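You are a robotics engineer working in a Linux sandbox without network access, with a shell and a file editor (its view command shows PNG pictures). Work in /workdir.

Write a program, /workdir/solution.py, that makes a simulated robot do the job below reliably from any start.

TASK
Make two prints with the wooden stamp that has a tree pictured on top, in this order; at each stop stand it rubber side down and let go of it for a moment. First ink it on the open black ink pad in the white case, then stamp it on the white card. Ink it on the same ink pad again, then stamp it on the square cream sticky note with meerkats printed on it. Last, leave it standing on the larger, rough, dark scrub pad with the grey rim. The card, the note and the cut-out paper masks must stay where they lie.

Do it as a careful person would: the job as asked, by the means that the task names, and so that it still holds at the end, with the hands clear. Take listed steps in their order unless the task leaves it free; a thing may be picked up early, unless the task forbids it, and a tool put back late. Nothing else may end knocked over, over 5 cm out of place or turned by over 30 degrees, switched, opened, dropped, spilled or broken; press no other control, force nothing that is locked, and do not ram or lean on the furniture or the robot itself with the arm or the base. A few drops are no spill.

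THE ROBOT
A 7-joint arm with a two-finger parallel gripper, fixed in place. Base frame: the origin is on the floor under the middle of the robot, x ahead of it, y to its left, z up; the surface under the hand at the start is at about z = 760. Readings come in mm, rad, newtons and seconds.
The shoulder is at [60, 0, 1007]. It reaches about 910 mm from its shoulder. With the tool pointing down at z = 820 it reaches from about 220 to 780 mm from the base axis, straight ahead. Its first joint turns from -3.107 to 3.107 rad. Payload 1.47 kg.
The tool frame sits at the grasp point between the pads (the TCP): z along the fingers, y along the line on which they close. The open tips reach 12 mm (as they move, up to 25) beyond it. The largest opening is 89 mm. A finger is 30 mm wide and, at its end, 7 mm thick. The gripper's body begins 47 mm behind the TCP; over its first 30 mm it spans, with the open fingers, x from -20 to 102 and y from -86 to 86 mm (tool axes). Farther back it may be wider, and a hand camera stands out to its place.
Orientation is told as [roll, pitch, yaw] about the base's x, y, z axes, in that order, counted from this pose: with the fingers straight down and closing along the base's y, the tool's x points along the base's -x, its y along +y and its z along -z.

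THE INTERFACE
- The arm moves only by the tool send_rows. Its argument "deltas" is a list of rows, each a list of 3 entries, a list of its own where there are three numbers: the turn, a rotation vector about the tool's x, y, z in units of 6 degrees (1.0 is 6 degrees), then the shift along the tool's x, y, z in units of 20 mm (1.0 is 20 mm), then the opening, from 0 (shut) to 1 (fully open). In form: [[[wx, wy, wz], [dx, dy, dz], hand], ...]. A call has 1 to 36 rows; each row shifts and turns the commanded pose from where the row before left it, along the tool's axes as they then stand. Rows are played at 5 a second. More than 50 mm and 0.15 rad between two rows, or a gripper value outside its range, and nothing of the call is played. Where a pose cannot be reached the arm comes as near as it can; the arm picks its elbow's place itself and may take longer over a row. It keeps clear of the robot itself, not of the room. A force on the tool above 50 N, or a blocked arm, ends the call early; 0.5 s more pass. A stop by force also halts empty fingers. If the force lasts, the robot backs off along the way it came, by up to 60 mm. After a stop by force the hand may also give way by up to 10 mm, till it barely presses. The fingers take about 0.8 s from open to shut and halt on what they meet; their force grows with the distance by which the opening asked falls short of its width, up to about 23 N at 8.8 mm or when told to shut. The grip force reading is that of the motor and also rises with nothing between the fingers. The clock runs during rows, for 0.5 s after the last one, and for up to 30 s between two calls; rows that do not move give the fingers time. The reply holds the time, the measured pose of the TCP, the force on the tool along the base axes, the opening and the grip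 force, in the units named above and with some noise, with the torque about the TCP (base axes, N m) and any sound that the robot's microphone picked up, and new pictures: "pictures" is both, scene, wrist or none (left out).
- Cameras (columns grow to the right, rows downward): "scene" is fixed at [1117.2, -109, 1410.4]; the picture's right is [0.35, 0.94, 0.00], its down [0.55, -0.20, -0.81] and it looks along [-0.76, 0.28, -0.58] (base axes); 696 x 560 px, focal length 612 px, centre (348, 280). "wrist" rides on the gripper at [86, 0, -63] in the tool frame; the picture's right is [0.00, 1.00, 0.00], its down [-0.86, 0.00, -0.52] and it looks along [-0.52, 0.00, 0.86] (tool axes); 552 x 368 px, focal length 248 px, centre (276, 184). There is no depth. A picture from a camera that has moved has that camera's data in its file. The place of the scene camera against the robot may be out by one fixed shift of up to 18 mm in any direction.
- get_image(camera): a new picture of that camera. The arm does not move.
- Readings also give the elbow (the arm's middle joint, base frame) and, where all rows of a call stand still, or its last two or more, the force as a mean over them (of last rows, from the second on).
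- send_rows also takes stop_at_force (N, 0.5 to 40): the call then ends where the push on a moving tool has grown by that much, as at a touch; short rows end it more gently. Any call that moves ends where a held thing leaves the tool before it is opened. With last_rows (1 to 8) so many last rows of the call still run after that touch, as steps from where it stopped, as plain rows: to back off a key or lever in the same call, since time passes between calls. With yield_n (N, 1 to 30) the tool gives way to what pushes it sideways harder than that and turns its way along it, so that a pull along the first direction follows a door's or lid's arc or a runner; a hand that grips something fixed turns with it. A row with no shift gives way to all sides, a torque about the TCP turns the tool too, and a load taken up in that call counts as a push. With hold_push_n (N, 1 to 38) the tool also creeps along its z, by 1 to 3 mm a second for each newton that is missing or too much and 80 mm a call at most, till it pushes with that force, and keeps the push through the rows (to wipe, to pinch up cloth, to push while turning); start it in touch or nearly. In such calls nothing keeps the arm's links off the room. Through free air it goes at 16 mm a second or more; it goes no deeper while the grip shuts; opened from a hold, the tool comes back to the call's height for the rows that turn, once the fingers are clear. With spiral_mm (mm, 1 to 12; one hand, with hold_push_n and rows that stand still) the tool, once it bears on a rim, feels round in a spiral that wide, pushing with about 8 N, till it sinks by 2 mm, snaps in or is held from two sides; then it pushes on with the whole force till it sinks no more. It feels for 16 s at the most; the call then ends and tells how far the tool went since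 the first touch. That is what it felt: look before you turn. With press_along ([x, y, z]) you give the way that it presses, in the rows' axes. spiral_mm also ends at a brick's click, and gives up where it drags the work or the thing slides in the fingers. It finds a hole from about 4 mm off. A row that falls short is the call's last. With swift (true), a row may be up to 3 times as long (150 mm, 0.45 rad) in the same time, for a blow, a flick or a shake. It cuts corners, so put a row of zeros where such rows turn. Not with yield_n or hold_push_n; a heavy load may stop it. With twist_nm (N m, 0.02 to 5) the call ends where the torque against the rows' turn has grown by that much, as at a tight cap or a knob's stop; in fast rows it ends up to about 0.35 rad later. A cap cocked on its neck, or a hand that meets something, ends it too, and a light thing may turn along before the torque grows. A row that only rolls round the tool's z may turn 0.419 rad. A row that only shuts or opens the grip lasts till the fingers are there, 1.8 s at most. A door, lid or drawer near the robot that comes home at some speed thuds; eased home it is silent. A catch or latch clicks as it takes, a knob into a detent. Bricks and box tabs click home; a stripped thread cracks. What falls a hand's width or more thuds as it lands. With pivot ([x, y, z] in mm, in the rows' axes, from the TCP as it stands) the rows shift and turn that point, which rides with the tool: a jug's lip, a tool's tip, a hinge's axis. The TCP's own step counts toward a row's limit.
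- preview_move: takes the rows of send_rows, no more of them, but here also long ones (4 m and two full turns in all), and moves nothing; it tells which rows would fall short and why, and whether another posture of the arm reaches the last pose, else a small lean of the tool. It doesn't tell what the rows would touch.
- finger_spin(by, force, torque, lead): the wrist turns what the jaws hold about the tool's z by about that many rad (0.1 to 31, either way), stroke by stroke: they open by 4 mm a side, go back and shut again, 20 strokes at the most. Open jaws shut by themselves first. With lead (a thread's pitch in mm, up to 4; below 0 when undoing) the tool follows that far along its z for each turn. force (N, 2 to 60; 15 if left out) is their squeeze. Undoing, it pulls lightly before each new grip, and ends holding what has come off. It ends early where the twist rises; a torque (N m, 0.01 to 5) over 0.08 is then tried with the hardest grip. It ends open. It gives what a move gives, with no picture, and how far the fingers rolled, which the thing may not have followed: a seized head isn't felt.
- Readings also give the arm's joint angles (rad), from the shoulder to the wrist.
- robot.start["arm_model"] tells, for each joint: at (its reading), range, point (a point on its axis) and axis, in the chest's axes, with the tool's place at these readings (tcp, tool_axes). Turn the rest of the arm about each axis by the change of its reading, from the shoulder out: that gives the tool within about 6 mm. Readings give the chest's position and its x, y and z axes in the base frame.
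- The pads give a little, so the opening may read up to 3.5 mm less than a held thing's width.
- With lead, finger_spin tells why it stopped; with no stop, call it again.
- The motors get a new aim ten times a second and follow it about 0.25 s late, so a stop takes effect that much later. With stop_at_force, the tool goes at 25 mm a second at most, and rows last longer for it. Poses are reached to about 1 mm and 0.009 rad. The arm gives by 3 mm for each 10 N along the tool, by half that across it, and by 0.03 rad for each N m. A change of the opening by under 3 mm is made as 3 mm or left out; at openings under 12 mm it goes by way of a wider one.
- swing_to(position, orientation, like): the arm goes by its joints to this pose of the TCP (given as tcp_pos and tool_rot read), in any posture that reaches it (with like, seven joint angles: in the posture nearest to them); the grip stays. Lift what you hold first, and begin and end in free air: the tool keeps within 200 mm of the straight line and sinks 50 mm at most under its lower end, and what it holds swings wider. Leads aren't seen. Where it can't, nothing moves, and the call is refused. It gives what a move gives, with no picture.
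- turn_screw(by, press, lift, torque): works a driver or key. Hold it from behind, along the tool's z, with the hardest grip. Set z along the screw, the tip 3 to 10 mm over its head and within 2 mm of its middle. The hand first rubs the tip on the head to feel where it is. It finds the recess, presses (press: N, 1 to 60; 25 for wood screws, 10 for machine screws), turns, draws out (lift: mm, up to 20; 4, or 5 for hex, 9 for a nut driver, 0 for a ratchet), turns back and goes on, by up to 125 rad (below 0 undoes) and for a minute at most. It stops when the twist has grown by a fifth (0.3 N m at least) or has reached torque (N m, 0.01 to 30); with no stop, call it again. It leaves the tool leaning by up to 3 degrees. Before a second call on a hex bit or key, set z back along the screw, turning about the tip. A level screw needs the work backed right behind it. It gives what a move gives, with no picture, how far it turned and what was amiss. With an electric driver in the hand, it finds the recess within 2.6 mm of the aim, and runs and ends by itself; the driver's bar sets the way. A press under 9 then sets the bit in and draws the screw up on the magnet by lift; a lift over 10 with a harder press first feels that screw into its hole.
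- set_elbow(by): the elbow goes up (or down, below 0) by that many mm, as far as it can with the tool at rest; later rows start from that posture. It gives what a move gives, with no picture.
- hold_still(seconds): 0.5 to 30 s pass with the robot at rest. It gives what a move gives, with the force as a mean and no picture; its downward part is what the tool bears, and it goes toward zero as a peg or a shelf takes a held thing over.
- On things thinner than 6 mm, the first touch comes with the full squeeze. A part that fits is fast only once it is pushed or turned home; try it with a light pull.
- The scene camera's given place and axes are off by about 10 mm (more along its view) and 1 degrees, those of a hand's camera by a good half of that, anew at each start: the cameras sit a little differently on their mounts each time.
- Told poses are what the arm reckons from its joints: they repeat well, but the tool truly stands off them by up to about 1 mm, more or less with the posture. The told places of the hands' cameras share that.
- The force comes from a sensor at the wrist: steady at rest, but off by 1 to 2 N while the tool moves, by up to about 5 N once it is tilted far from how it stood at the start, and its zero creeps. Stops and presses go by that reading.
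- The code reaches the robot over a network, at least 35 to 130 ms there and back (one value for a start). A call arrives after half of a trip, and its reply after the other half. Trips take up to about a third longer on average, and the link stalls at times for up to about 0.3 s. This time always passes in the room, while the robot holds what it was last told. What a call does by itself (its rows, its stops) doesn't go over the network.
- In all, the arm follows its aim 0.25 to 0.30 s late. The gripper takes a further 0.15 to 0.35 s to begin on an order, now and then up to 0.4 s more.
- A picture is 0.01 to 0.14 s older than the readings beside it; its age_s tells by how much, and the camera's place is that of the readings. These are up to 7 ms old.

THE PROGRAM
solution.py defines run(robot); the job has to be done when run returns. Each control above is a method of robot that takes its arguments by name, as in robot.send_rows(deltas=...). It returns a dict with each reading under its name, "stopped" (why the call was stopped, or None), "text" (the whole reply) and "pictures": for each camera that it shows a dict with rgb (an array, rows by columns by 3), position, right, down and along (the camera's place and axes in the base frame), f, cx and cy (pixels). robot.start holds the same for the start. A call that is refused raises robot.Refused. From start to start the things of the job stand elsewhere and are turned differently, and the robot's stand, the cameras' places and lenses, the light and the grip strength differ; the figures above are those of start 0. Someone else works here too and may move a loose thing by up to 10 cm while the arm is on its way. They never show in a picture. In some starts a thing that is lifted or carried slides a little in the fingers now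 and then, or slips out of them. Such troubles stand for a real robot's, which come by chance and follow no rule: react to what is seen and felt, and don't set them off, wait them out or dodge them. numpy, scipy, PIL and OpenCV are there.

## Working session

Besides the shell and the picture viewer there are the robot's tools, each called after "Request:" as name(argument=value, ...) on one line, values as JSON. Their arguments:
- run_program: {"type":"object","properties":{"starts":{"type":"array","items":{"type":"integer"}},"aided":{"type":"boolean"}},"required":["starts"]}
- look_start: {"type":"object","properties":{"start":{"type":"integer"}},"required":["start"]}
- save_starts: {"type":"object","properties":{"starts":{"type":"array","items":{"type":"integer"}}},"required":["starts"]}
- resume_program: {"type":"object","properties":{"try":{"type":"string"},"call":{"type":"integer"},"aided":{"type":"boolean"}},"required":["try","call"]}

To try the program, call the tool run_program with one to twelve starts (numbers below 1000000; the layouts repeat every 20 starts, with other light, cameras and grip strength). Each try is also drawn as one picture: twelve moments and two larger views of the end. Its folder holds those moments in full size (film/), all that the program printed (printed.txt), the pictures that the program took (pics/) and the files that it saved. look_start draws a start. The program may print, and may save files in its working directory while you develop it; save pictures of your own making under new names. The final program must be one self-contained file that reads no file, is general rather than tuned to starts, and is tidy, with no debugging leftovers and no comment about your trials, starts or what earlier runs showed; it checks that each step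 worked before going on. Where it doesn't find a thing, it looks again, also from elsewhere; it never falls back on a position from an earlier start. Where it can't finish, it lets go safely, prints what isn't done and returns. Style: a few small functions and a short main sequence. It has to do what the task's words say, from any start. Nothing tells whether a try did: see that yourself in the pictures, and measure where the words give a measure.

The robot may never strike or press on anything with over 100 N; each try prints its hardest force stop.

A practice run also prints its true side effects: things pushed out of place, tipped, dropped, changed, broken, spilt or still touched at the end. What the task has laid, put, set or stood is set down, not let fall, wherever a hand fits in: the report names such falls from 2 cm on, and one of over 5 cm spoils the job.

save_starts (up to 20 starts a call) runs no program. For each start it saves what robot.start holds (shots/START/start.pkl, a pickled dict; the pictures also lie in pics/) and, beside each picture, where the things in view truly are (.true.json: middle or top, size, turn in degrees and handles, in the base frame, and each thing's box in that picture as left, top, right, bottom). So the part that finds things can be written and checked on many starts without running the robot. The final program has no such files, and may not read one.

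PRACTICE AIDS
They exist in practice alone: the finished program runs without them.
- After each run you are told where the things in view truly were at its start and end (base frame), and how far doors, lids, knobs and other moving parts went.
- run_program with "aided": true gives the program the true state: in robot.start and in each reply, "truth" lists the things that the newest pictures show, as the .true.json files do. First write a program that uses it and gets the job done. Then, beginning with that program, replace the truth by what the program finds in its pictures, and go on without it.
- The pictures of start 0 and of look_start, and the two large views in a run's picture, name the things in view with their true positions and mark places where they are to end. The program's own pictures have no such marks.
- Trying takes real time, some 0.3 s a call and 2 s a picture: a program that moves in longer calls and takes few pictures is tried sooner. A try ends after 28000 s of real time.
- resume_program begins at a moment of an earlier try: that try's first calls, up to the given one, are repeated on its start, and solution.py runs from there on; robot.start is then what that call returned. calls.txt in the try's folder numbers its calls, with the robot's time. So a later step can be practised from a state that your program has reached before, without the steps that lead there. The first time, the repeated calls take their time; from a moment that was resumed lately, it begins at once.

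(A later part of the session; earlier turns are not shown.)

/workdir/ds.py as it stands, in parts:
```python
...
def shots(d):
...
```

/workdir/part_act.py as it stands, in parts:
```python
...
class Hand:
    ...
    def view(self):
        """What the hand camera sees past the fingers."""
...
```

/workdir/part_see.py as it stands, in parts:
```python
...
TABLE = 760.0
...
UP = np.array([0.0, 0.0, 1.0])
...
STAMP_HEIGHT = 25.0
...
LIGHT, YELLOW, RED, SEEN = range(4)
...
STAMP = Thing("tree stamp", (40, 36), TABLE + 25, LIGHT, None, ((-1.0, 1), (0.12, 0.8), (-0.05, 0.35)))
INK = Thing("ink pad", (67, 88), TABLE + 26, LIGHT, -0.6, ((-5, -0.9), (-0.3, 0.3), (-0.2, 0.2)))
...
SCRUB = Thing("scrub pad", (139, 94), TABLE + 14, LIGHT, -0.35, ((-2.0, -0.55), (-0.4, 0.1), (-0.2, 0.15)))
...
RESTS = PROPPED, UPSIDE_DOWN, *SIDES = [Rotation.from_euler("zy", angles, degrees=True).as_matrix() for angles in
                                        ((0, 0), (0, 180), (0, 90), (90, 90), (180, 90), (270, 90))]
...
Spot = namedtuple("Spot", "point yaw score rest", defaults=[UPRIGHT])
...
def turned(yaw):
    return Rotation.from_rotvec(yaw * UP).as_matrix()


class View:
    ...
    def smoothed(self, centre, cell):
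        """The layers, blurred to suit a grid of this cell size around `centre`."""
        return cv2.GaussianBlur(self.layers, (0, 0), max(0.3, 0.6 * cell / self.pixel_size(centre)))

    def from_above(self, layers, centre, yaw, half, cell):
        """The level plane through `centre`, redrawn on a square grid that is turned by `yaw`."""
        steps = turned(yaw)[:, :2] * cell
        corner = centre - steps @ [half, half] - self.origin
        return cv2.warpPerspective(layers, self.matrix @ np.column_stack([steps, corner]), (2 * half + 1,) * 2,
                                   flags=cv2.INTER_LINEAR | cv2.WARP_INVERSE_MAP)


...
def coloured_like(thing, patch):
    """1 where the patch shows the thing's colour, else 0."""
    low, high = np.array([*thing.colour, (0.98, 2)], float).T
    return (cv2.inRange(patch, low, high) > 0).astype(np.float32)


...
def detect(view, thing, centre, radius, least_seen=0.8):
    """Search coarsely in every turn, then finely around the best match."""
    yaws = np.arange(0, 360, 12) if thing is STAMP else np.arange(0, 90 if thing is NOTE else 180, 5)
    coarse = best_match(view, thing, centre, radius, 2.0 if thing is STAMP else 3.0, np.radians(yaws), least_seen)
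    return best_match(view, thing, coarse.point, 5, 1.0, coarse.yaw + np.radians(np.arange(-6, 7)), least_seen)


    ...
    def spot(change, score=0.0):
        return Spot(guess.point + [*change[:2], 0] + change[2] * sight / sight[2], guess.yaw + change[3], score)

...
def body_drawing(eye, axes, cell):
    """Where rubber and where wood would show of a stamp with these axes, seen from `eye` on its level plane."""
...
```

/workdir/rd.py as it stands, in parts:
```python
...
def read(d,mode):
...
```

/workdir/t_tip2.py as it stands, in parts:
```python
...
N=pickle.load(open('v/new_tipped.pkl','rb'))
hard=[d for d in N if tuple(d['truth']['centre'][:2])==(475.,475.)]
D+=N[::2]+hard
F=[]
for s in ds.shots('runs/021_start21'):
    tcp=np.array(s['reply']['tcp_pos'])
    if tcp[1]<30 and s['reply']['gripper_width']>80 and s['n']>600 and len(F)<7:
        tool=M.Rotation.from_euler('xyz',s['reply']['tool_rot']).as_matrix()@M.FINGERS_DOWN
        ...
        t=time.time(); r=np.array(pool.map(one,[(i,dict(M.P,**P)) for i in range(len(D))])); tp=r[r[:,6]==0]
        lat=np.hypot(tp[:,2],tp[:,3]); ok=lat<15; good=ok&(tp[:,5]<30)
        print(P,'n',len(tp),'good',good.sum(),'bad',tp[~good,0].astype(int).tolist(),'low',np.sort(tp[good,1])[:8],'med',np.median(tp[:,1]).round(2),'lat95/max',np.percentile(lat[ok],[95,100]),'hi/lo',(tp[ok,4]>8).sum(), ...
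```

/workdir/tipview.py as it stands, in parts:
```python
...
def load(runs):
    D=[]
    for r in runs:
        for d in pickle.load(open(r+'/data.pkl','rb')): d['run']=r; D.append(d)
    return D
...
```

View /workdir/v/b.png

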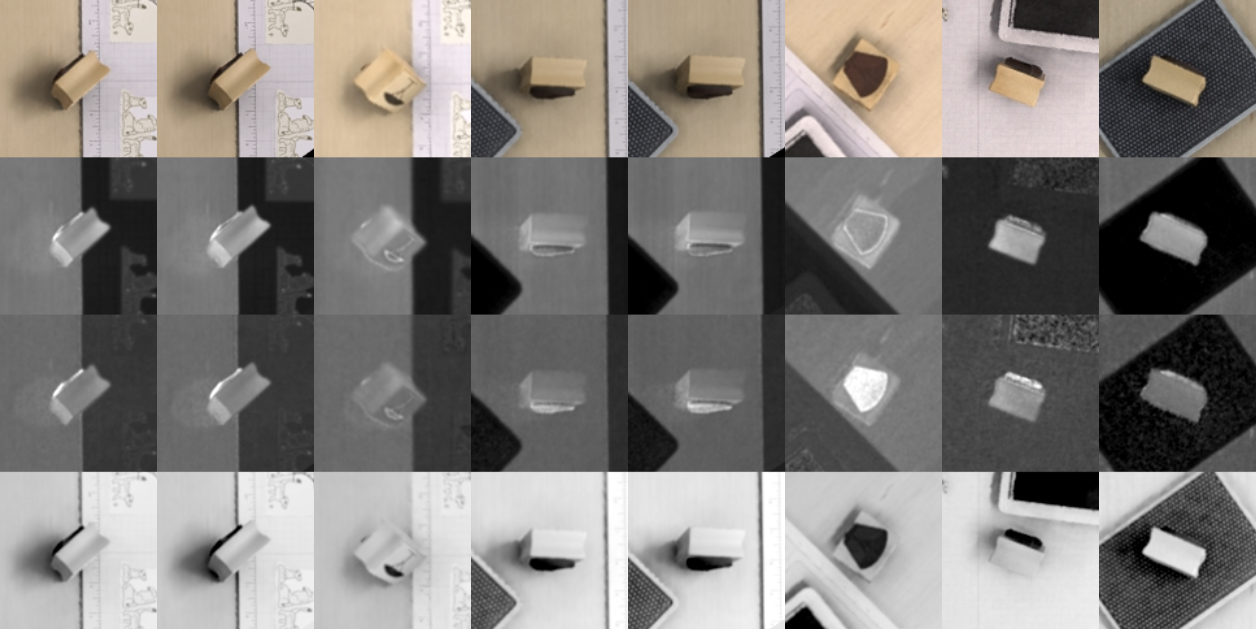

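```bash
cd /workdir && cat > tip2.py <<'E'
import part_see as S
from part_see import *
P=dict(q=85,off=0.0,ry=0.7,wr=0.35,wy=0.35,wd=0.5,wl=0.3,leak=0.0)
def body_matches(view, centre, radius, cell, rests, yaws):
    patch = view.from_above(view.smoothed(centre, cell), centre, 0, int((radius + 36) / cell), cell)
    layers, wooden = list(cv2.split(patch)), coloured_like(STAMP, patch)
    if P['q']:
        for k,f in ((YELLOW,1),(RED,.5)):
            lv=np.float32(np.percentile(view.layers[::4,::4,k],P['q'])-P['off']*f)
            layers[k]=np.maximum(layers[k],lv+np.float32(P['leak'])*(layers[k]-lv))
    for rest, yaw in product(rests, yaws):
        rubber, wood = body_drawing(view.origin - centre, turned(yaw) @ rest, cell)
        yellow = cv2.matchTemplate(layers[YELLOW], wood + P['ry'] * rubber, cv2.TM_CCOEFF_NORMED)
        red = cv2.matchTemplate(layers[RED], P['wr'] * wood + rubber, cv2.TM_CCOEFF_NORMED)
        darker = 0.25
        if rubber.sum() * cell ** 2 > 15:
            darker = cv2.matchTemplate(layers[LIGHT], wood / wood.sum() - rubber / rubber.sum(), cv2.TM_CCORR)
        scores = P['wy'] * yellow + P['wd'] * red + P['wl'] * np.clip(darker, 0, 0.5, dtype=np.float32)
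        scores *= np.minimum(cv2.matchTemplate(wooden, wood / wood.sum(), cv2.TM_CCORR) / 0.7, 1)
        _, score, _, at = cv2.minMaxLoc(scores)
        yield Spot(centre + np.append((np.array(at) - len(scores) // 2) * cell, 0), yaw, score, rest)
def see_lying(view, near, radius):
    best = lambda spots: max(spots, key=lambda spot: spot.score)
    rough = best(body_matches(view, np.array([*near[:2], STAMP.top]), radius, 2.0, RESTS, np.radians(range(0, 360, 15))))
    yaws = rough.yaw + np.radians([quarter + trim for quarter in range(0, 360, 90) for trim in range(-10, 11, 5)])
    sight, spots = rough.point - view.origin, []
    for ground, rest in product((TABLE + 1, SCRUB.top, INK.top), RESTS):
        rise = ground + abs(rest[2]) @ [*STAMP.size, STAMP_HEIGHT] / 2 - rough.point[2]
        spots += body_matches(view, rough.point + rise * sight / sight[2], 14, 1.0, [rest], yaws)
    stamp = best(spots)
    if stamp.rest is PROPPED and detect(view, STAMP, stamp.point + 10 * UP, 20).score < 0.8: return stamp._replace(score=0.0)
    return stamp
E
python - <<'E'
s=open('/workdir/t_tip2.py').read()
s=s.replace("D+=N[::2]+hard\n","hard+=pickle.load(open('v/hard2.pkl','rb'))[:10]\nD+=N[::2]+pickle.load(open('v/leaning.pkl','rb'))[4::3]+hard\n")
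s=s.replace("good=ok&(tp[:,5]<30)","good=ok&(tp[:,5]<36)")
s=s.replace("F=[]\n","""F=[]
for s in [s for s in ds.shots('runs/025_start1000') if 205<s['n']<300 and s['reply']['tcp_pos'][1]<60 and s['reply']['tcp_pos'][0]>600][:4]:
    tcp=np.array(s['reply']['tcp_pos']); tool=M.Rotation.from_euler('xyz',s['reply']['tool_rot']).as_matrix()@M.FINGERS_DOWN
    for c in ((825,25),(825,-125)): F.append(dict(pic=load(s['file']),shift=s['shift'],frame=(tcp,tool),near=np.array([*c,785.]),fp=1))
""").replace("len(F)<7","len(F)<15")
open('/workdir/t_tip2.py','w').write(s)
E
timeout 575 python t_tip2.py "q=0" "q=85" "q=85,off=0.02" "q=85,leak=0.15" "q=85,leak=0.15,ry=1,wy=.45,wd=.4" 2>&1
```

```text
{'q': 0} n 160 good 158 bad [140, 152] low [0.63 0.64 0.64 0.64 0.67 0.68 0.69 0.71] med 0.91 lat95/max [5.4  9.12] hi/lo 1 15 
   hard [0.76 0.76 0.68 0.67 0.69 0.   0.63 0.64 0.71 0.73 0.75 0.64 0.64] FP [0.79 0.76 0.76 0.74 0.74 0.74] 90
{'q': 85} n 160 good 155 bad [139, 140, 141, 142, 145] low [0.66 0.67 0.67 0.68 0.73 0.73 0.73 0.74] med 0.86 lat95/max [5.04 9.47] hi/lo 4 41 
   hard [0.85 0.83 0.9  0.79 0.78 0.68 0.81 0.67 0.79 0.73 0.73 0.82 0.82] FP [0.74 0.68 0.68 0.68 0.67 0.66] 96
{'q': 85, 'off': 0.02} n 160 good 155 bad [139, 140, 141, 142, 152] low [0.67 0.69 0.7  0.72 0.75 0.75 0.75 0.75] med 0.88 lat95/max [5.16 9.47] hi/lo 4 42 
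   hard [0.86 0.84 0.89 0.79 0.78 0.   0.79 0.67 0.79 0.75 0.75 0.8  0.81] FP [0.77 0.72 0.72 0.72 0.71 0.7 ] 100
{'q': 85, 'leak': 0.15} n 160 good 155 bad [139, 140, 141, 142, 152] low [0.67 0.71 0.74 0.74 0.75 0.75 0.75 0.77] med 0.88 lat95/max [5.16 9.47] hi/lo 4 37 
   hard [0.85 0.83 0.89 0.79 0.78 0.   0.79 0.67 0.79 0.75 0.75 0.81 0.81] FP [0.75 0.7  0.7  0.69 0.68 0.68] 95
{'q': 85, 'leak': 0.15, 'ry': 1, 'wy': 0.45, 'wd': 0.4} n 160 good 155 bad [139, 140, 141, 142, 152] low [0.68 0.73 0.74 0.75 0.75 0.75 0.76 0.78] med 0.89 lat95/max [5.62 9.47] hi/lo 4 37 
   hard [0.84 0.81 0.88 0.79 0.78 0.   0.79 0.68 0.79 0.74 0.75 0.8  0.81] FP [0.78 0.72 0.72 0.72 0.7  0.7 ] 94
```

```bash
cd /workdir && cat part_see.py
```

```text
"""Ink the tree stamp, print it on the white card and on the sticky note, and park it on the scrub pad.

Lengths are in mm and angles in rad, in the base frame unless said otherwise.
"""
from collections import namedtuple
from itertools import product

import cv2
import numpy as np
from scipy.optimize import least_squares
from scipy.spatial.transform import Rotation

TABLE = 760.0
SHOULDER = np.array([60.0, 0.0, 0.0])
UP = np.array([0.0, 0.0, 1.0])
FINGERS_DOWN = np.diag([-1.0, 1.0, -1.0])
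FULL_OPENING = 88.8
CLEAR_OPENING = 58.0
FINGER_EDGE = np.array([-15.0, 0.0, 25.0])
LEAN = np.radians(15)
GRIP_LEANS = np.radians([15, 24, 32, 0])
ROLL_LEANS = np.radians([-20, 55])
STAMP_HEIGHT = 25.0
CARRY_HEIGHT = TABLE + 42
ROLL_HEIGHT = TABLE + 68
PRESS_FORCE = 6.5
TRIES = 5

# The layers of a view: log brightness, two log colour ratios, and whether a pixel shows the room.
LIGHT, YELLOW, RED, SEEN = range(4)

# A thing is known by its top face: its size and height, the step in one layer across its edge,
# and the ranges of LIGHT, YELLOW and RED on it.
Thing = namedtuple("Thing", "name size top layer step colour")
STAMP = Thing("tree stamp", (40, 36), TABLE + 25, LIGHT, None, ((-1.0, 1), (0.12, 0.8), (-0.05, 0.35)))
INK = Thing("ink pad", (67, 88), TABLE + 26, LIGHT, -0.6, ((-5, -0.9), (-0.3, 0.3), (-0.2, 0.2)))
CARD = Thing("white card", (127, 102), TABLE + 3, LIGHT, 0.025, ((-0.45, 1), (-0.18, 0.13), (-0.12, 0.15)))
NOTE = Thing("sticky note", (76, 76), TABLE + 4, YELLOW, 0.04, ((-0.55, 1), (-0.08, 0.21), (-0.12, 0.16)))
SCRUB = Thing("scrub pad", (139, 94), TABLE + 14, LIGHT, -0.35, ((-2.0, -0.55), (-0.4, 0.1), (-0.2, 0.15)))
PADS, PAPERS = (INK, SCRUB), (CARD, NOTE)

# The tree on the stamp, in mm from the middle of its top: the crown, then strokes with their widths.
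CROWN = [(-15.2, 6.6), (-13.5, 8.6), (-10, 10.7), (-5, 12.2), (0, 12.6), (5, 12.2), (10, 10.7), (13.5, 8.6),
         (15.2, 6.6), (14, 5.6), (-14, 5.6)]
STROKES = [([(-0.1, -12.5), (0.7, -9.5), (0.9, -7), (0.4, -4)], 1.1),
           ([(0.4, -4), (-1.2, -0.5), (-3.6, 2.4), (-6.8, 5.6)], 0.9),
           ([(0.4, -4), (2.2, -0.3), (4.3, 2.7), (7, 5.6)], 0.7),
           ([(-1.1, 0), (-0.3, 5.6)], 0.45),
           ([(-7.4, -12.7), (7.2, -12.7)], 0.45)]

# The stamp's body about its middle: the rubber, and the grooved block in two convex halves.
RUBBER = [(side * x, y, z) for x, y in ((9, -15.7), (17.8, 6.3), (11.5, 12), (4, 14.7))
          for side in (-1, 1) for z in (-10.7, -13.1)]
BLOCK = [[(x * (21 - groove), y * (18.9 - groove), z) for x in (-1, 1) for y in (-1, 1)
          for z, groove in ((face, 0), (3, 1.6))] for face in (-8.7, 13.1)]

# How it stands, and how it may rest after a fall: propped on an edge, on its back, or on a side
# with the tree facing along the yaw.
UPRIGHT = np.eye(3)
RESTS = PROPPED, UPSIDE_DOWN, *SIDES = [Rotation.from_euler("zy", angles, degrees=True).as_matrix() for angles in
                                        ((0, 0), (0, 180), (0, 90), (90, 90), (180, 90), (270, 90))]

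# Edges of an open fingertip's outline as the hand camera sees it, and a point within it (tool frame).
FINGER_EDGES = np.array([[(16, 47, 12), (16, 51, 12)], [(12, 44.4, 11.2), (-11, 44.4, 11.2)],
                         [(-14.5, 44.4, 8), (-14.5, 44.4, -8)], [(16, 52, 10), (16, 52, -3)]])
FINGER_MIDDLE = np.array([4, 44.4, 0])

# Where a thing was seen: the middle of its top, or the very middle of a tipped stamp.
Spot = namedtuple("Spot", "point yaw score rest", defaults=[UPRIGHT])


# ---------------------------------------------------------------- seeing

def turned(yaw):
    return Rotation.from_rotvec(yaw * UP).as_matrix()


class View:
    """One picture, with the camera's geometry; `shift` corrects the camera's place along its own axes."""

    def __init__(self, picture, shift=(0, 0, 0)):
        axes = np.array([picture[k] for k in ("right", "down", "along")])
        lens = np.array([[picture["f"], 0, picture["cx"] - 0.5], [0, picture["f"], picture["cy"] - 0.5], [0, 0, 1]])
        self.focal, self.axes, self.matrix = picture["f"], axes, lens @ axes
        self.origin = np.array(picture["position"]) + np.array(shift) @ axes
        self.glare = np.mean(np.min(picture["rgb"], axis=2) > 250)
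        red, green, blue = cv2.split(np.log(np.asarray(picture["rgb"], np.float32) + 8))
        light = (red + green + blue) / 3
        light -= float(np.percentile(light, 85))
        self.layers = cv2.merge([light, (red + green) / 2 - blue, red - green, np.ones_like(light)])

    def project(self, points):
        rays = (points - self.origin) @ self.matrix.T
        return rays[..., :2] / rays[..., 2:]

    def sample(self, layer, points):
        """Values of a picture-sized array at a 2-D array of points in the room."""
        return cv2.remap(layer, self.project(points).astype(np.float32), None, cv2.INTER_LINEAR,
                         borderMode=cv2.BORDER_REPLICATE)

    def hide(self, points):
        """Mark what lies behind the hull of these points as unseen."""
        hull = cv2.convexHull(self.project(np.asarray(points, float)).astype(np.int32))
        self.layers[..., SEEN] *= cv2.fillConvexPoly(np.ones(self.layers.shape[:2], np.uint8), hull, 0)

    def pixel_size(self, point):
        return abs((point - self.origin) @ self.axes[2]) / self.focal

    def smoothed(self, centre, cell):
        """The layers, blurred to suit a grid of this cell size around `centre`."""
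        return cv2.GaussianBlur(self.layers, (0, 0), max(0.3, 0.6 * cell / self.pixel_size(centre)))

    def from_above(self, layers, centre, yaw, half, cell):
        """The level plane through `centre`, redrawn on a square grid that is turned by `yaw`."""
        steps = turned(yaw)[:, :2] * cell
        corner = centre - steps @ [half, half] - self.origin
        return cv2.warpPerspective(layers, self.matrix @ np.column_stack([steps, corner]), (2 * half + 1,) * 2,
                                   flags=cv2.INTER_LINEAR | cv2.WARP_INVERSE_MAP)


def tree_drawing(cell, blur):
    """The flat part of the stamp's top, 1 on wood and 0 on the tree, and the place of each of its cells."""
    fine = 10
    canvas = np.ones((601, 601), np.float32)
    pixels = lambda points: np.round(np.array(points) * fine + 300).astype(np.int32)
    cv2.fillPoly(canvas, [pixels(CROWN)], 0)
    for points, width in STROKES:
        cv2.polylines(canvas, [pixels(points)], False, 0, max(1, int(width * fine) - 1))
    canvas = cv2.GaussianBlur(canvas, (0, 0), blur * fine)
    x, y = np.meshgrid(*(np.arange(-(half // cell), half // cell + 1) * cell for half in (17.5, 15.5)))
    return canvas[pixels(y), pixels(x)], np.dstack([x, y, np.zeros_like(x)])


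def coloured_like(thing, patch):
    """1 where the patch shows the thing's colour, else 0."""
    low, high = np.array([*thing.colour, (0.98, 2)], float).T
    return (cv2.inRange(patch, low, high) > 0).astype(np.float32)


def colour_share(thing, patch, cell):
    """For each place, the share of the thing's visible face that has the right colour."""
    seen = (patch[..., SEEN] > 0.98).astype(np.float32)
    box = tuple(int(0.9 * side / cell) | 1 for side in thing.size)
    return cv2.blur(coloured_like(thing, patch), box) / (cv2.blur(seen, box) + 0.01)


def outline_scores(thing, patch, cell, least_seen):
    """For each place, how well the four edges of the thing's face show around it (1 at best)."""
    value, seen = patch[..., thing.layer], patch[..., SEEN] > 0.98
    band, steps, shares = int(round(3 / cell + 0.01)), [], []
    for axis, across, length in ((1, *thing.size), (0, *thing.size[::-1])):
        both = (np.roll(seen, -band, axis) & np.roll(seen, band, axis)).astype(np.float32)
        step = np.tanh((np.roll(value, -band, axis) - np.roll(value, band, axis)) / thing.step) * both
        box = (1, int(0.9 * length / cell) | 1)[::2 * axis - 1]
        step, both, half = cv2.blur(step, box), cv2.blur(both, box), int(round(across / 2 / cell))
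        steps += [np.roll(step, half, axis), -np.roll(step, -half, axis)]
        shares += [np.roll(both, half, axis), np.roll(both, -half, axis)]
    steps, shares = np.array(steps), np.array(shares)
    mean = steps.sum(0) / np.maximum(shares.sum(0), 4 * least_seen)
    worst = ((steps + 0.05) / (shares + 0.05)).min(0)
    return mean * (0.5 + 0.5 * worst)


def tree_scores(patch, tree):
    """For each place, the correlation with the tree; faint or half hidden matches count less."""
    light, box = np.exp(patch[..., LIGHT]), tree.shape[::-1]
    padded = cv2.copyMakeBorder(light, *np.repeat(tree.shape, 2) // 2, cv2.BORDER_REPLICATE)
    spread = np.sqrt(np.maximum(cv2.blur(light ** 2, box) / cv2.blur(light, box) ** 2 - 1, 0))
    whole = cv2.blur(patch[..., SEEN], box) > 0.97
    return cv2.matchTemplate(padded, tree, cv2.TM_CCOEFF_NORMED) * np.minimum(spread / 0.15, 1) * whole


def best_match(view, thing, centre, radius, cell, yaws, least_seen):
    """The best place and turn for the thing within `radius` of `centre`, at the height of `centre`."""
    half = int((radius + max(thing.size) / 2 + 8) / cell)
    layers = view.smoothed(centre, cell)
    x, y = np.meshgrid(*[np.arange(-half, half + 1) * cell] * 2)
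    tree = tree_drawing(cell, 0.8 * cell)[0]
    best = Spot(centre, 0.0, 0.0)
    for yaw in yaws:
        patch = view.from_above(layers, centre, yaw, half, cell)
        scores = tree_scores(patch, tree) if thing is STAMP else outline_scores(thing, patch, cell, least_seen)
        scores *= np.minimum(colour_share(thing, patch, cell) / (0.6 if thing is STAMP else 0.9), 1)
        at = np.unravel_index(np.argmax(scores * (x ** 2 + y ** 2 <= radius ** 2)), scores.shape)
        if scores[at] > best.score:
            best = Spot(centre + turned(yaw) @ [x[at], y[at], 0], yaw, float(scores[at]))
    return best


def detect(view, thing, centre, radius, least_seen=0.8):
    """Search coarsely in every turn, then finely around the best match."""
    yaws = np.arange(0, 360, 12) if thing is STAMP else np.arange(0, 90 if thing is NOTE else 180, 5)
    coarse = best_match(view, thing, centre, radius, 2.0 if thing is STAMP else 3.0, np.radians(yaws), least_seen)
    return best_match(view, thing, coarse.point, 5, 1.0, coarse.yaw + np.radians(np.arange(-6, 7)), least_seen)


def fit_stamp(view, guess):
    """Refine the place, height and turn of the stamp's top on a close picture."""
    pixel, sight = view.pixel_size(guess.point), guess.point - view.origin
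    tree, grid = tree_drawing(0.35, 0.7 * pixel)
    light, probes = np.exp(view.layers[..., LIGHT]), np.diag([0.2, 0.2, 1, 0.01])

    def detail(image, blur):
        image = cv2.GaussianBlur(image, (0, 0), blur / 0.35) - cv2.GaussianBlur(image, (0, 0), 3 * blur / 0.35)
        return (image - image.mean()).ravel() / (np.linalg.norm(image - image.mean()) + 1e-6)

    def spot(change, score=0.0):
        return Spot(guess.point + [*change[:2], 0] + change[2] * sight / sight[2], guess.yaw + change[3], score)

    def misfit(change, blur, wanted):
        point, yaw, *_ = spot(change)
        return detail(view.sample(light, point + grid @ turned(yaw).T), blur) - wanted

    def slopes(change, *args):
        return np.array([(misfit(change + d, *args) - misfit(change - d, *args)) / (2 * d.sum()) for d in probes]).T

    change = np.zeros(4)
    for blur in (2.5, 1.2, 0.6):
        wanted = detail(tree, blur)
        fit = least_squares(misfit, change, slopes, x_scale=probes.diagonal(), max_nfev=20, args=(blur, wanted))
        change = fit.x
    return spot(change, 1 - fit.cost)


def body_drawing(eye, axes, cell):
    """Where rubber and where wood would show of a stamp with these axes, seen from `eye` on its level plane."""
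    side, fine = 2 * int(36 / cell) + 1, 4
    canvas = np.zeros((side * fine, side * fine, 2), np.float32)
    parts = [(RUBBER, (1, 0))] + [(half, (0, 1)) for half in BLOCK]
    for corners, material in parts[::1 if eye @ axes[:, 2] > -8 else -1]:
        rays = np.array(corners) @ axes.T - eye
        flat = (eye - rays * eye[2] / rays[:, 2:])[:, :2]
        cv2.fillConvexPoly(canvas, cv2.convexHull(((flat / cell + side / 2) * fine).astype(np.int32)), material)
    return cv2.split(cv2.resize(canvas, (side, side), interpolation=cv2.INTER_AREA))


def body_matches(view, centre, radius, cell, rests, yaws):
    """For each rest and yaw, the best place around `centre` for yellow wood with dark red rubber."""
    patch = view.from_above(view.smoothed(centre, cell), centre, 0, int((radius + 36) / cell), cell)
    layers, wooden = cv2.split(patch), coloured_like(STAMP, patch)
    for rest, yaw in product(rests, yaws):
        rubber, wood = body_drawing(view.origin - centre, turned(yaw) @ rest, cell)
        yellow = cv2.matchTemplate(layers[YELLOW], wood + 0.7 * rubber, cv2.TM_CCOEFF_NORMED)
        red = cv2.matchTemplate(layers[RED], 0.35 * wood + rubber, cv2.TM_CCOEFF_NORMED)
        darker = 0.25
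        if rubber.sum() * cell ** 2 > 15:
            darker = cv2.matchTemplate(layers[LIGHT], wood / wood.sum() - rubber / rubber.sum(), cv2.TM_CCORR)
        scores = 0.35 * yellow + 0.5 * red + 0.3 * np.clip(darker, 0, 0.5, dtype=np.float32)
        scores *= np.minimum(cv2.matchTemplate(wooden, wood / wood.sum(), cv2.TM_CCORR) / 0.7, 1)
        _, score, _, at = cv2.minMaxLoc(scores)
        yield Spot(centre + np.append((np.array(at) - len(scores) // 2) * cell, 0), yaw, score, rest)


def see_tipped(view, near, radius):
    """A stamp that has tipped in any way, on the table or on a pad; or None."""
    best = lambda spots: max(spots, key=lambda spot: spot.score)
    rough = best(body_matches(view, near, radius, 2.0, RESTS, np.radians(range(0, 360, 15))))
    yaws = rough.yaw + np.radians([quarter + trim for quarter in range(0, 360, 90) for trim in range(-10, 11, 5)])
    sight, spots = rough.point - view.origin, []
    for ground, rest in product((TABLE + 1, SCRUB.top, INK.top), RESTS):
        rise = ground + abs(rest[2]) @ [*STAMP.size, STAMP_HEIGHT] / 2 - rough.point[2]
        spots += body_matches(view, rough.point + rise * sight / sight[2], 14, 1.0, [rest], yaws)
    stamp = best(spots)
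    if stamp.rest is PROPPED and detect(view, STAMP, stamp.point + 10 * UP, 20).score < 0.8:
        return None
    return stamp if stamp.score > 0.745 else None


def camera_shift(pictures, tcp, tool):
    """How far the hand camera sits off its told place, from the outline of the open fingers.

    The pictures show different backgrounds; `tcp` and `tool` go with the first of them.
    """
    view = View(dict(pictures[0], rgb=np.max([p["rgb"] for p in pictures], axis=0)))
    light = cv2.GaussianBlur(np.exp(view.layers[..., LIGHT]), (0, 0), 0.8)
    inner, outer = [], []
    for side in ([1, 1, 1], [1, -1, 1]):
        middle = tcp + tool @ (FINGER_MIDDLE * side)
        for a, b in tcp + (FINGER_EDGES * side) @ tool.T:
            inward = np.cross(b - a, a - view.origin)
            inward *= 0.6 * np.sign(inward @ (middle - a)) / np.linalg.norm(inward)
            inner.append(np.linspace(a, b, 10) + inward)
            outer.append(np.linspace(a, b, 10) - inward)
    shift = np.zeros(3)
    for span, count in ((15, 31), (1.5, 13)):
        shifts = shift + np.array(np.meshgrid(*[np.linspace(-span, span, count)] * 3)).reshape(3, -1).T
        offsets = (shifts @ view.axes)[:, None]
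        dark, bright = (view.sample(light, np.vstack(points) - offsets) for points in (inner, outer))
        shift = shifts[np.argmax((bright - dark).mean(1))]
    return shift
```

```bash
cd /workdir && cat part_act.py
```

```text
# ---------------------------------------------------------------- moving

# The hand points down; its camera side faces `heading`, and the fingers lean that way by `lean`.
Pose = namedtuple("Pose", "point heading lean")


class Setback(Exception):
    """A step did not work and may be tried again."""


class Stuck(Exception):
    """A step has failed too often."""


def wrapped(angle):
    return (angle + np.pi) % (2 * np.pi) - np.pi


def polar(point):
    """Distance and bearing from the shoulder."""
    x, y, _ = point - SHOULDER
    return np.hypot(x, y), np.arctan2(y, x)


def ahead(heading):
    return turned(heading)[:, 0]


def gap(a, b):
    return np.linalg.norm((a - b)[:2])


def at_height(place, z):
    return place._replace(point=np.array([*place.point[:2], z]))


def moved(place, offset):
    return place._replace(point=place.point + offset)


def tool_axes(pose):
    return Rotation.from_euler("yz", [-pose.lean, pose.heading]).as_matrix() @ np.diag([1.0, -1.0, -1.0])


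def path(start, end, step):
    """Poses from `start` to `end`, round the shoulder, in steps that fit one row each."""
    ends = []
    for pose in (start, end):
        reach, bearing = polar(pose.point)
        ends.append(np.array([reach, bearing, pose.point[2], wrapped(pose.heading - bearing), pose.lean]))
    out, swing, rise, twist, lean = ends[1] - ends[0]
    length = np.linalg.norm([out, swing * max(ends[0][0], ends[1][0]), rise])
    count = int(max(length, np.hypot(swing + twist, lean) * 300) / step) + 1
    return [Pose(SHOULDER + reach * ahead(bearing) + z * UP, bearing + twist, lean)
            for reach, bearing, z, twist, lean in np.linspace(*ends, count + 1)[1:]]


class Hand:
    """The arm, its gripper and its camera. `aim` is the pose that was last commanded."""

    def __init__(self, robot):
        self.robot, self.reply = robot, robot.start
        self.opening, self.shift, self.aim = FULL_OPENING, np.zeros(3), self.pose()
        self.failed_grips = []

    def frame(self):
        turn = Rotation.from_euler("xyz", self.reply["tool_rot"]).as_matrix()
        return np.array(self.reply["tcp_pos"]), turn @ FINGERS_DOWN

    def pose(self):
        tcp, tool = self.frame()
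        return Pose(tcp, np.arctan2(tool[0, 1], -tool[1, 1]), np.arcsin(tool[2, 0]))

    def holding(self):
        return self.opening == 0 and self.reply["gripper_width"] > 18 and "left the tool" not in self.reply["text"]

    def has_failed(self, grip):
        return any(gap(grip.point, old.point) < 15 and abs(wrapped(grip.heading - old.heading)) < 0.3
                   for old in self.failed_grips)

    def rows(self, poses, step):
        rows, last = [], self.aim
        for goal in poses:
            for pose in path(last, goal, step):
                axes = tool_axes(last)
                turn = Rotation.from_matrix(axes.T @ tool_axes(pose)).as_rotvec(degrees=True)
                shift = (pose.point - last.point) @ axes
                rows.append([(turn / 6).tolist(), (shift / 20).tolist(), self.opening / FULL_OPENING])
                last = pose
        return rows

    def still(self, count):
        return [[[0, 0, 0], [0, 0, 0], self.opening / FULL_OPENING]] * count

    def can_reach(self, *poses):
        """Whether the arm could follow these poses from where it is."""
        return "would fall short" not in self.robot.preview_move(deltas=self.rows(poses, 200))["text"]

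    def play(self, rows, end, **options):
        """Send rows that lead to the pose `end`; False if they ended early."""
        for first in range(0, len(rows), 36):
            self.reply = self.robot.send_rows(deltas=rows[first:first + 36], **options)
            if self.reply["stopped"] or any(news in self.reply["text"] for news in ("a touch in row", "out of reach")):
                self.aim = self.pose()
                return False
        self.aim = end
        return True

    def move(self, *poses, step=35):
        """Go through free air and come to rest."""
        if not self.play(self.rows(poses, step) + self.still(1), poses[-1]):
            raise Setback(f"the arm {self.reply['stopped'] or 'fell short of its aim'}")
        if np.linalg.norm(self.frame()[0] - self.aim.point) > 2.5:
            self.play(self.still(2), self.aim)

    def feel(self, pose, step):
        """Go slowly toward the pose; True if something was touched first."""
        return not self.play(self.rows([pose], step), pose, stop_at_force=3)

    def ease_down(self, pose):
        """Creep down to the pose, or to the lightest touch, and take the load off again at once."""
        step = max(0.8, np.linalg.norm(pose.point - self.aim.point) / 30)
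        rows = self.rows([pose], step) + self.rows([moved(self.aim, 2 * UP)], 5)
        self.play(rows, moved(pose, 2 * UP), stop_at_force=1.8, last_rows=1)

    def push(self, depth):
        """Aim this much lower and rest; returns the upward force on the tool."""
        pose = moved(self.aim, -depth * UP)
        self.play(self.rows([pose], 5) + self.still(3), pose)
        return self.reply["ft_force"][2]

    def rise(self, z):
        if self.aim.point[2] < z - 1:
            self.move(at_height(self.aim, z), step=15)

    def grip(self, opening):
        if opening != self.opening:
            self.opening = opening
            self.play(self.still(3), self.aim)

    def swing(self, pose):
        """Go to a pose by the joints, into the plain posture with the elbow up; False if that failed."""
        angles = Rotation.from_matrix(tool_axes(pose) @ FINGERS_DOWN).as_euler("xyz")
        try:
            self.reply = self.robot.swing_to(position=pose.point.tolist(), orientation=angles.tolist(),
                                             like=[float(polar(pose.point)[1]), 0, 0, 2, 0, 1, 0])
        except self.robot.Refused:
            return False
        self.aim = self.pose() if self.reply["stopped"] else pose
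        return not self.reply["stopped"]

    def raise_elbow(self):
        """Bring the elbow back up if it has wandered to one side."""
        side = np.cross(UP, ahead(polar(self.aim.point)[1]))
        if abs((self.reply["elbow"] - SHOULDER) @ side) > 80:
            self.reply = self.robot.set_elbow(by=150)

    def picture(self, camera):
        return self.robot.get_image(camera=camera)["pictures"][camera]

    def view(self):
        """What the hand camera sees past the fingers."""
        view, (tcp, tool) = View(self.picture("wrist"), self.shift), self.frame()
        half = self.reply["gripper_width"] / 2
        tip = 15 + 13 * np.sqrt(max(0, 1 - half / 44.4))
        profile = ((-1, tip), (11, tip), (-1, -35), (32, -35))
        finger = np.array([(x, half + y, z) for x in (-18, 19) for y, z in profile])
        for side in (1, -1):
            view.hide(tcp + (finger * [1, side, 1]) @ tool.T)
        return view


# ---------------------------------------------------------------- finding things

def hide_stamp(view, stamp):
    box = np.array([(x, y, z) for x in (-23, 23) for y in (-21, 21) for z in (-27, 1)])
    view.hide(stamp.point + box @ turned(stamp.yaw).T)


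def see_stamp(view, near, radius):
    """The upright tree stamp on a close picture, or None; it may stand on the table or on a pad."""
    for top in (near[2], STAMP.top, STAMP.top + 13, STAMP.top + 26):
        rough = detect(view, STAMP, np.array([*near[:2], top]), radius)
        stamp = fit_stamp(view, rough) if rough.score > 0.5 else rough
        if stamp.score > 0.88 and STAMP.top - 14 < stamp.point[2] < STAMP.top + 40:
            return at_height(stamp, max(stamp.point[2], STAMP.top))
    return None


def see_face(view, thing, near, radius, least_seen=0.8):
    """A pad or a paper on a close picture, or None."""
    spot = detect(view, thing, near, radius, least_seen)
    return spot if spot.score > 0.64 else None


def outward_pose(reach, bearing, z):
    bearing = np.clip(bearing, -2.3, 2.3)
    return Pose(SHOULDER + reach * ahead(bearing) + z * UP, bearing, LEAN)


def viewpoint(point, height=150):
    reach, bearing = polar(point)
    return outward_pose(np.clip(reach - 30, 290, 735), bearing, point[2] + height)


class Finder:
    """Finds things, and remembers where each was last seen."""

    def __init__(self, hand):
        self.hand, self.last, self.released = hand, {}, None
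        scene = View(hand.robot.start["pictures"]["scene"])
        for thing in (STAMP, INK, CARD, NOTE, SCRUB):
            self.last.update({thing: point for point in self.spotted(scene, thing, SHOULDER, 850, 0.6)})

    @staticmethod
    def spotted(view, thing, centre, radius, least_score):
        spot = detect(view, thing, np.array([*centre[:2], thing.top]), radius)
        return [spot.point] if spot.score > least_score else []

    def note_release(self):
        """The stamp has left the hand here, on purpose or not."""
        self.last[STAMP] = self.released = np.array([*self.hand.aim.point[:2], STAMP.top])

    def tipped(self, view):
        """The stamp if it lies tipped. Without its tree it looks like others, so only near where it left the hand."""
        return None if self.released is None else see_tipped(view, self.released, 170)

    def middle(self):
        """The bearing of the things seen so far, or else of the hand."""
        return polar(np.mean(list(self.last.values()) or [self.hand.aim.point], axis=0))[1]

    def look_from(self, pose, thing):
        """A view from this pose. White on white needs a picture without glare, and the exposure varies."""
        hand = self.hand
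        hand.grip(FULL_OPENING)
        hand.rise(min(pose.point[2], TABLE + 110))
        hand.play(hand.rows([pose], 35) + hand.still(3), pose)
        hand.raise_elbow()
        views = [hand.view()]
        while thing in PAPERS and views[-1].glare > 0.06 and len(views) < 10:
            hand.play(hand.still(1), hand.aim)
            views.append(hand.view())
        return min(views, key=lambda view: view.glare)

    def guesses(self, thing):
        """Places worth a close look: the last one, what the fixed camera sees, what a sweep of the table shows."""
        if thing in self.last:
            yield self.last[thing]
        yield from self.spotted(View(self.hand.picture("scene")), thing, SHOULDER, 850, 0.6)
        for bearing in self.middle() + np.array([0, 0.7, -0.7, 1.4, -1.4]):
            for reach in (680, 450):
                view = self.look_from(outward_pose(reach, bearing, TABLE + 240), thing)
                if thing is STAMP and (tipped := self.tipped(view)):
                    yield tipped.point
                yield from self.spotted(view, thing, self.hand.aim.point, 350, 0.5)

    def find(self, thing, stamp=None):
        """Where the thing is now, from a close look straight at it; `stamp` may hide a part of it."""
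        for point in self.guesses(thing):
            for height in (150, 150, 110, 85) if thing in PAPERS else (150, 150, 110):
                view = self.look_from(viewpoint(point, height), thing)
                if stamp:
                    hide_stamp(view, stamp)
                if thing is STAMP:
                    spot = see_stamp(view, point, 130) or self.tipped(view)
                else:
                    spot = see_face(view, thing, point, 130)
                if spot and gap(spot.point, point) < 45:
                    self.last[thing] = spot.point
                    return spot
                point = spot.point if spot else point
        raise Setback(f"the {thing.name} is not to be seen")


# ---------------------------------------------------------------- handling the stamp

def grip_pose(foot, heading, lean):
    """The hand round a stamp that stands at `foot`, with the lowest corner of the fingers 7 mm up."""
    height = 7 + 23 * np.cos(lean) + 15 * np.sin(lean)
    return Pose(foot + height * UP - (height - 18) * np.tan(lean) * ahead(heading), heading, lean)


def foot_of(stamp):
    return stamp.point - STAMP_HEIGHT * UP


def square_headings(spot):
    """The headings along the spot's edges that the wrist can take, the most outward one first."""
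    twist = lambda heading: abs(wrapped(heading - polar(spot.point)[1]))
    return sorted((h for h in spot.yaw + np.arange(4) * np.pi / 2 if twist(h) < 2.8), key=twist)


def carry_pose(point, heading, lean):
    return grip_pose(np.array([*point[:2], CARRY_HEIGHT]), heading, lean)


def leeway(pose):
    """Poses a little nearer, farther and lower, so that the arm never works at the limit of its reach."""
    return [moved(pose, out * ahead(polar(pose.point)[1]) - 4 * UP) for out in (-18, 8)]


def place_heading(hand, goal, lean, *before):
    """A heading with which the arm can set the stamp on the goal, if possible square to it; or None."""
    best, *others = square_headings(goal)
    for heading in (best, polar(goal.point)[1], *others):
        over, down = carry_pose(goal.point, heading, lean), grip_pose(goal.point, heading, lean)
        if hand.can_reach(*before, moved(over, -55 * ahead(heading)), over, *leeway(down)):
            return heading
    return None


def plan_grip(hand, stamp, goal):
    """A grip on the stamp that has not failed before, and with which the arm also reaches the goal."""
    for lean, heading in product(GRIP_LEANS, square_headings(stamp)):
        grip = grip_pose(foot_of(stamp), heading, lean)
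        way = (moved(grip, 40 * UP), *leeway(grip), moved(grip, 20 * UP))
        if not hand.has_failed(grip) and hand.can_reach(*way) and place_heading(hand, goal, lean, *way) is not None:
            return grip
    raise Setback("the arm cannot reach both the stamp and its goal")


def hover(hand, stamp, heading, lean):
    """Bring the open hand just above the stamp, and return the stamp's place as seen from there."""
    hand.grip(CLEAR_OPENING)
    hand.move(moved(grip_pose(foot_of(stamp), heading, lean), 38 * UP))
    seen = see_stamp(hand.view(), stamp.point, 30)
    if seen is None or gap(seen.point, stamp.point) > 12:
        raise Setback("the stamp is no longer under the hand")
    return seen


def pick_up(hand, stamp, grip):
    """Take the stamp and lift it. Returns its top in the tool frame, and its turn against the heading."""
    stamp = hover(hand, stamp, grip.heading, grip.lean)
    grip = grip_pose(foot_of(stamp), grip.heading + wrapped(4 * (stamp.yaw - grip.heading)) / 4, grip.lean)
    hand.move(moved(grip, 26 * UP))
    if hand.feel(grip, 8):
        hand.failed_grips.append(grip)
        raise Setback("the fingers did not get down beside the stamp")
    hand.grip(0)
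    if not 32 < hand.reply["gripper_width"] < 44:
        hand.grip(CLEAR_OPENING)
        raise Setback("the fingers did not close on the stamp's sides")
    hand.rise(carry_pose(stamp.point, grip.heading, grip.lean).point[2])
    return (stamp.point - grip.point) @ tool_axes(grip), stamp.yaw - grip.heading


def stamp_in_hand(hand, view, held):
    """Where the held stamp is; it may have slid down since it was taken."""
    if not hand.holding():
        raise Setback("the stamp slipped out of the fingers")
    tcp, tool = hand.frame()
    expected = Spot(tcp + tool @ held[0], hand.aim.heading + held[1], 1.0)
    for slide in (0, 6, 12):
        seen = fit_stamp(view, moved(expected, -slide * UP))
        if seen.score > 0.8 and np.linalg.norm(seen.point - expected.point) < 22:
            return seen
    return expected


def look_again(hand, pad, goal, over, held):
    """Look at the pad from close by, past the held stamp. Returns `goal` if it is still there, else its new place."""
    for back in (55, 0):
        hand.move(moved(over, -back * ahead(over.heading)), step=25)
        view = hand.view()
        hide_stamp(view, stamp_in_hand(hand, view, held))
        seen = goal if see_face(view, pad, goal.point, 6, 0.35) else see_face(view, pad, goal.point, 110, 0.35)
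        if seen:
            return seen
    raise Setback(f"the {pad.name} is no longer where it was")


def carry(hand, thing, goal, held):
    """Bring the stamp over the thing, and return the thing's place."""
    for _ in range(4):
        heading = place_heading(hand, goal, hand.aim.lean)
        if heading is None:
            break
        over = carry_pose(goal.point, heading, hand.aim.lean)
        seen = look_again(hand, thing, goal, over, held) if thing in PADS else goal
        if seen is goal:
            hand.move(over, step=25)
            return goal
        goal = seen
    raise Setback(f"the {thing.name} could not be reached")


def set_down(hand, point, held, on_pad):
    """Lower the stamp onto the point and let go. It must not bear on paper while held, as that drags the paper."""
    offset = point - foot_of(stamp_in_hand(hand, hand.view(), held))
    if offset[2] < -14:
        hand.move(moved(hand.aim, offset + 12 * UP), step=10)
        offset = point - foot_of(stamp_in_hand(hand, hand.view(), held))
    hand.ease_down(moved(hand.aim, offset + (-6 if on_pad else 1) * UP))
    hand.grip(CLEAR_OPENING)
    hand.rise(hand.aim.point[2] + 34)


def transfer(hand, finder, stamp, thing, goal):
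    """Carry the stamp onto the thing; if that proves impossible on the way, put it back."""
    grip = plan_grip(hand, stamp, goal)
    try:
        held = pick_up(hand, stamp, grip)
        try:
            point, on_pad = carry(hand, thing, goal, held).point, thing in PADS
        except Setback:
            if not hand.holding():
                raise
            point, on_pad = foot_of(stamp), False
            hand.move(carry_pose(point, grip.heading, grip.lean), step=25)
        set_down(hand, point, held, on_pad)
    finally:
        finder.note_release()


def centred_pose(middle, heading, lean):
    """The hand with the stamp's middle between its fingertips."""
    pose = Pose(middle, heading, lean)
    return moved(pose, -21 * tool_axes(pose)[:, 2])


def plan_roll(hand, stamp, scrub, goal):
    """Poses to take a tipped stamp, lift it, bring it over a pad and lower it, a quarter turn nearer to upright.

    The last turn ends on the goal, the others on the scrub pad. Where no turn is in reach, it is only moved there.
    """
    if stamp.rest is UPSIDE_DOWN:
        ways = [(heading, *ROLL_LEANS, scrub) for heading in square_headings(stamp)]
    elif stamp.rest is PROPPED:
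        ways = [(heading, LEAN, LEAN, goal) for heading in square_headings(stamp)]
    else:
        ways = [(stamp.yaw, *ROLL_LEANS, goal)]
    ways += [(heading, lean, lean, scrub) for lean, heading in product(GRIP_LEANS, square_headings(stamp))]
    for (heading, lean, new_lean, pad), twist in product(ways, (1.2, -1.2, 0.6, -0.6)):
        take, lift = (centred_pose(at_height(stamp, z).point, heading, lean) for z in (stamp.point[2], ROLL_HEIGHT))
        over, lower = (centred_pose(at_height(pad, z).point, polar(pad.point)[1] + twist, new_lean)
                       for z in (ROLL_HEIGHT, pad.point[2] + 8))
        if not hand.has_failed(take) and hand.can_reach(lift, *leeway(take), lift, over, *leeway(lower)):
            return take, lift, over, lower
    raise Setback("the tipped stamp is out of reach")


def roll(hand, finder, stamp, goal):
    """Turn a tipped stamp a quarter turn toward upright."""
    take, lift, over, lower = plan_roll(hand, stamp, finder.find(SCRUB, stamp), goal)
    hand.grip(CLEAR_OPENING + 6)
    hand.move(at_height(take, max(take.point[2] + 40, TABLE + 70)))
    if hand.feel(take, 5):
        hand.move(moved(hand.aim, 4 * UP))
    hand.grip(0)
    if not hand.holding():
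        hand.failed_grips.append(take)
        raise Setback("the fingers missed the tipped stamp")
    try:
        hand.move(lift, step=15)
        hand.move(over, step=25)
        hand.feel(lower, 2)
        hand.grip(CLEAR_OPENING)
    finally:
        finder.note_release()


def stands_on(stamp, goal):
    return stamp.rest is UPRIGHT and gap(stamp.point, goal.point) < 12 and abs((foot_of(stamp) - goal.point)[2]) < 10


def stand_on(hand, finder, thing, tries):
    """Look, and move the stamp, until it is seen standing free in the middle of the thing. Returns it, or None."""
    for left in range(tries, -1, -1):
        try:
            stamp = finder.find(STAMP)
            goal = finder.find(thing, stamp)
            if stands_on(stamp, goal):
                return stamp
            if left and stamp.rest is UPRIGHT:
                transfer(hand, finder, stamp, thing, goal)
            elif left and thing in PADS:
                roll(hand, finder, stamp, goal)
        except Setback as trouble:
            print(f"On the way to the {thing.name}: {trouble}.")
            let_go(hand)
    return None


def touch_pose(stamp, heading, lean):
    """The hand with the lowest edge of its shut fingers on the middle of the stamp's top."""
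    pose = Pose(stamp.point, heading, lean)
    return moved(pose, -tool_axes(pose) @ FINGER_EDGE)


def press(hand, stamp):
    """Press the standing stamp down with the shut fingers, until the force is felt."""
    heading = polar(stamp.point)[1]
    lean = next((lean for lean in GRIP_LEANS if hand.can_reach(*leeway(touch_pose(stamp, heading, lean)))), LEAN)
    touch = touch_pose(hover(hand, stamp, heading, lean), heading, lean)
    hand.grip(0)
    hand.move(moved(touch, 8 * UP))
    unloaded = hand.push(0)
    pressed = hand.feel(moved(touch, -8 * UP), 2) and any(hand.push(1.5) - unloaded > PRESS_FORCE for _ in range(6))
    hand.rise(touch.point[2] + 20)
    if not pressed:
        raise Setback("the fingers did not bear on the stamp")


def let_go(hand):
    """Set down whatever is held, open the fingers and draw the hand up."""
    if hand.holding():
        hand.feel(at_height(hand.aim, TABLE + 20), 2)
    hand.grip(max(hand.opening, CLEAR_OPENING))
    above = at_height(hand.aim, max(hand.aim.point[2], TABLE + 110))
    hand.play(hand.rows([above], 15), above)


# ---------------------------------------------------------------- the job

def get_ready(hand, finder):
    """Turn the hand camera outward over the table and calibrate it."""
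    bearings = (finder.middle(), polar(hand.aim.point)[1])
    for bearing, reach in product(bearings, (580, 480)):
        if hand.swing(outward_pose(reach, bearing, TABLE + 200)):
            break
    hand.shift = camera_shift([hand.picture("wrist"), hand.robot.start["pictures"]["wrist"]], *hand.frame())


def bring_to_pad(hand, finder, pad):
    stamp = stand_on(hand, finder, pad, 2 * TRIES)
    if stamp is None:
        raise Stuck(f"the stamp could not be stood on the {pad.name}")
    return stamp


def print_shows(finder, stamp):
    """Whether the paper bears a dark mark where this stamp stood."""
    view = finder.look_from(viewpoint(foot_of(stamp)), STAMP)
    light = view.from_above(view.layers, foot_of(stamp), stamp.yaw, 20, 1.0)[..., LIGHT]
    return np.diff(np.percentile(light, [5, 70]))[0] > 0.25


def make_print(hand, finder, paper, next_pad):
    """Ink the stamp, press it on the paper, move it on and look at the print. After a mishap it is inked anew."""
    for _ in range(TRIES):
        try:
            press(hand, bring_to_pad(hand, finder, INK))
            stamp = stand_on(hand, finder, paper, 1)
            if stamp is None:
                continue
            press(hand, stamp)
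        except Setback as trouble:
            print(f"While pressing: {trouble}.")
            let_go(hand)
            continue
        bring_to_pad(hand, finder, next_pad)
        if print_shows(finder, stamp):
            return
        print(f"No print shows on the {paper.name}.")
    raise Stuck(f"no print could be made on the {paper.name}")


def run(robot):
    hand = Hand(robot)
    finder = Finder(hand)
    todo = ["the print on the card", "the print on the note", "the stamp's place on the scrub pad"]
    try:
        get_ready(hand, finder)
        for paper, next_pad in ((CARD, INK), (NOTE, SCRUB)):
            make_print(hand, finder, paper, next_pad)
            todo.pop(0)
        bring_to_pad(hand, finder, SCRUB)
        print("Both prints are made, and the stamp stands on the scrub pad.")
    except (Setback, Stuck, robot.Refused) as trouble:
        let_go(hand)
        print(f"Stopped: {trouble}. Not done: {', '.join(todo)}.")
```

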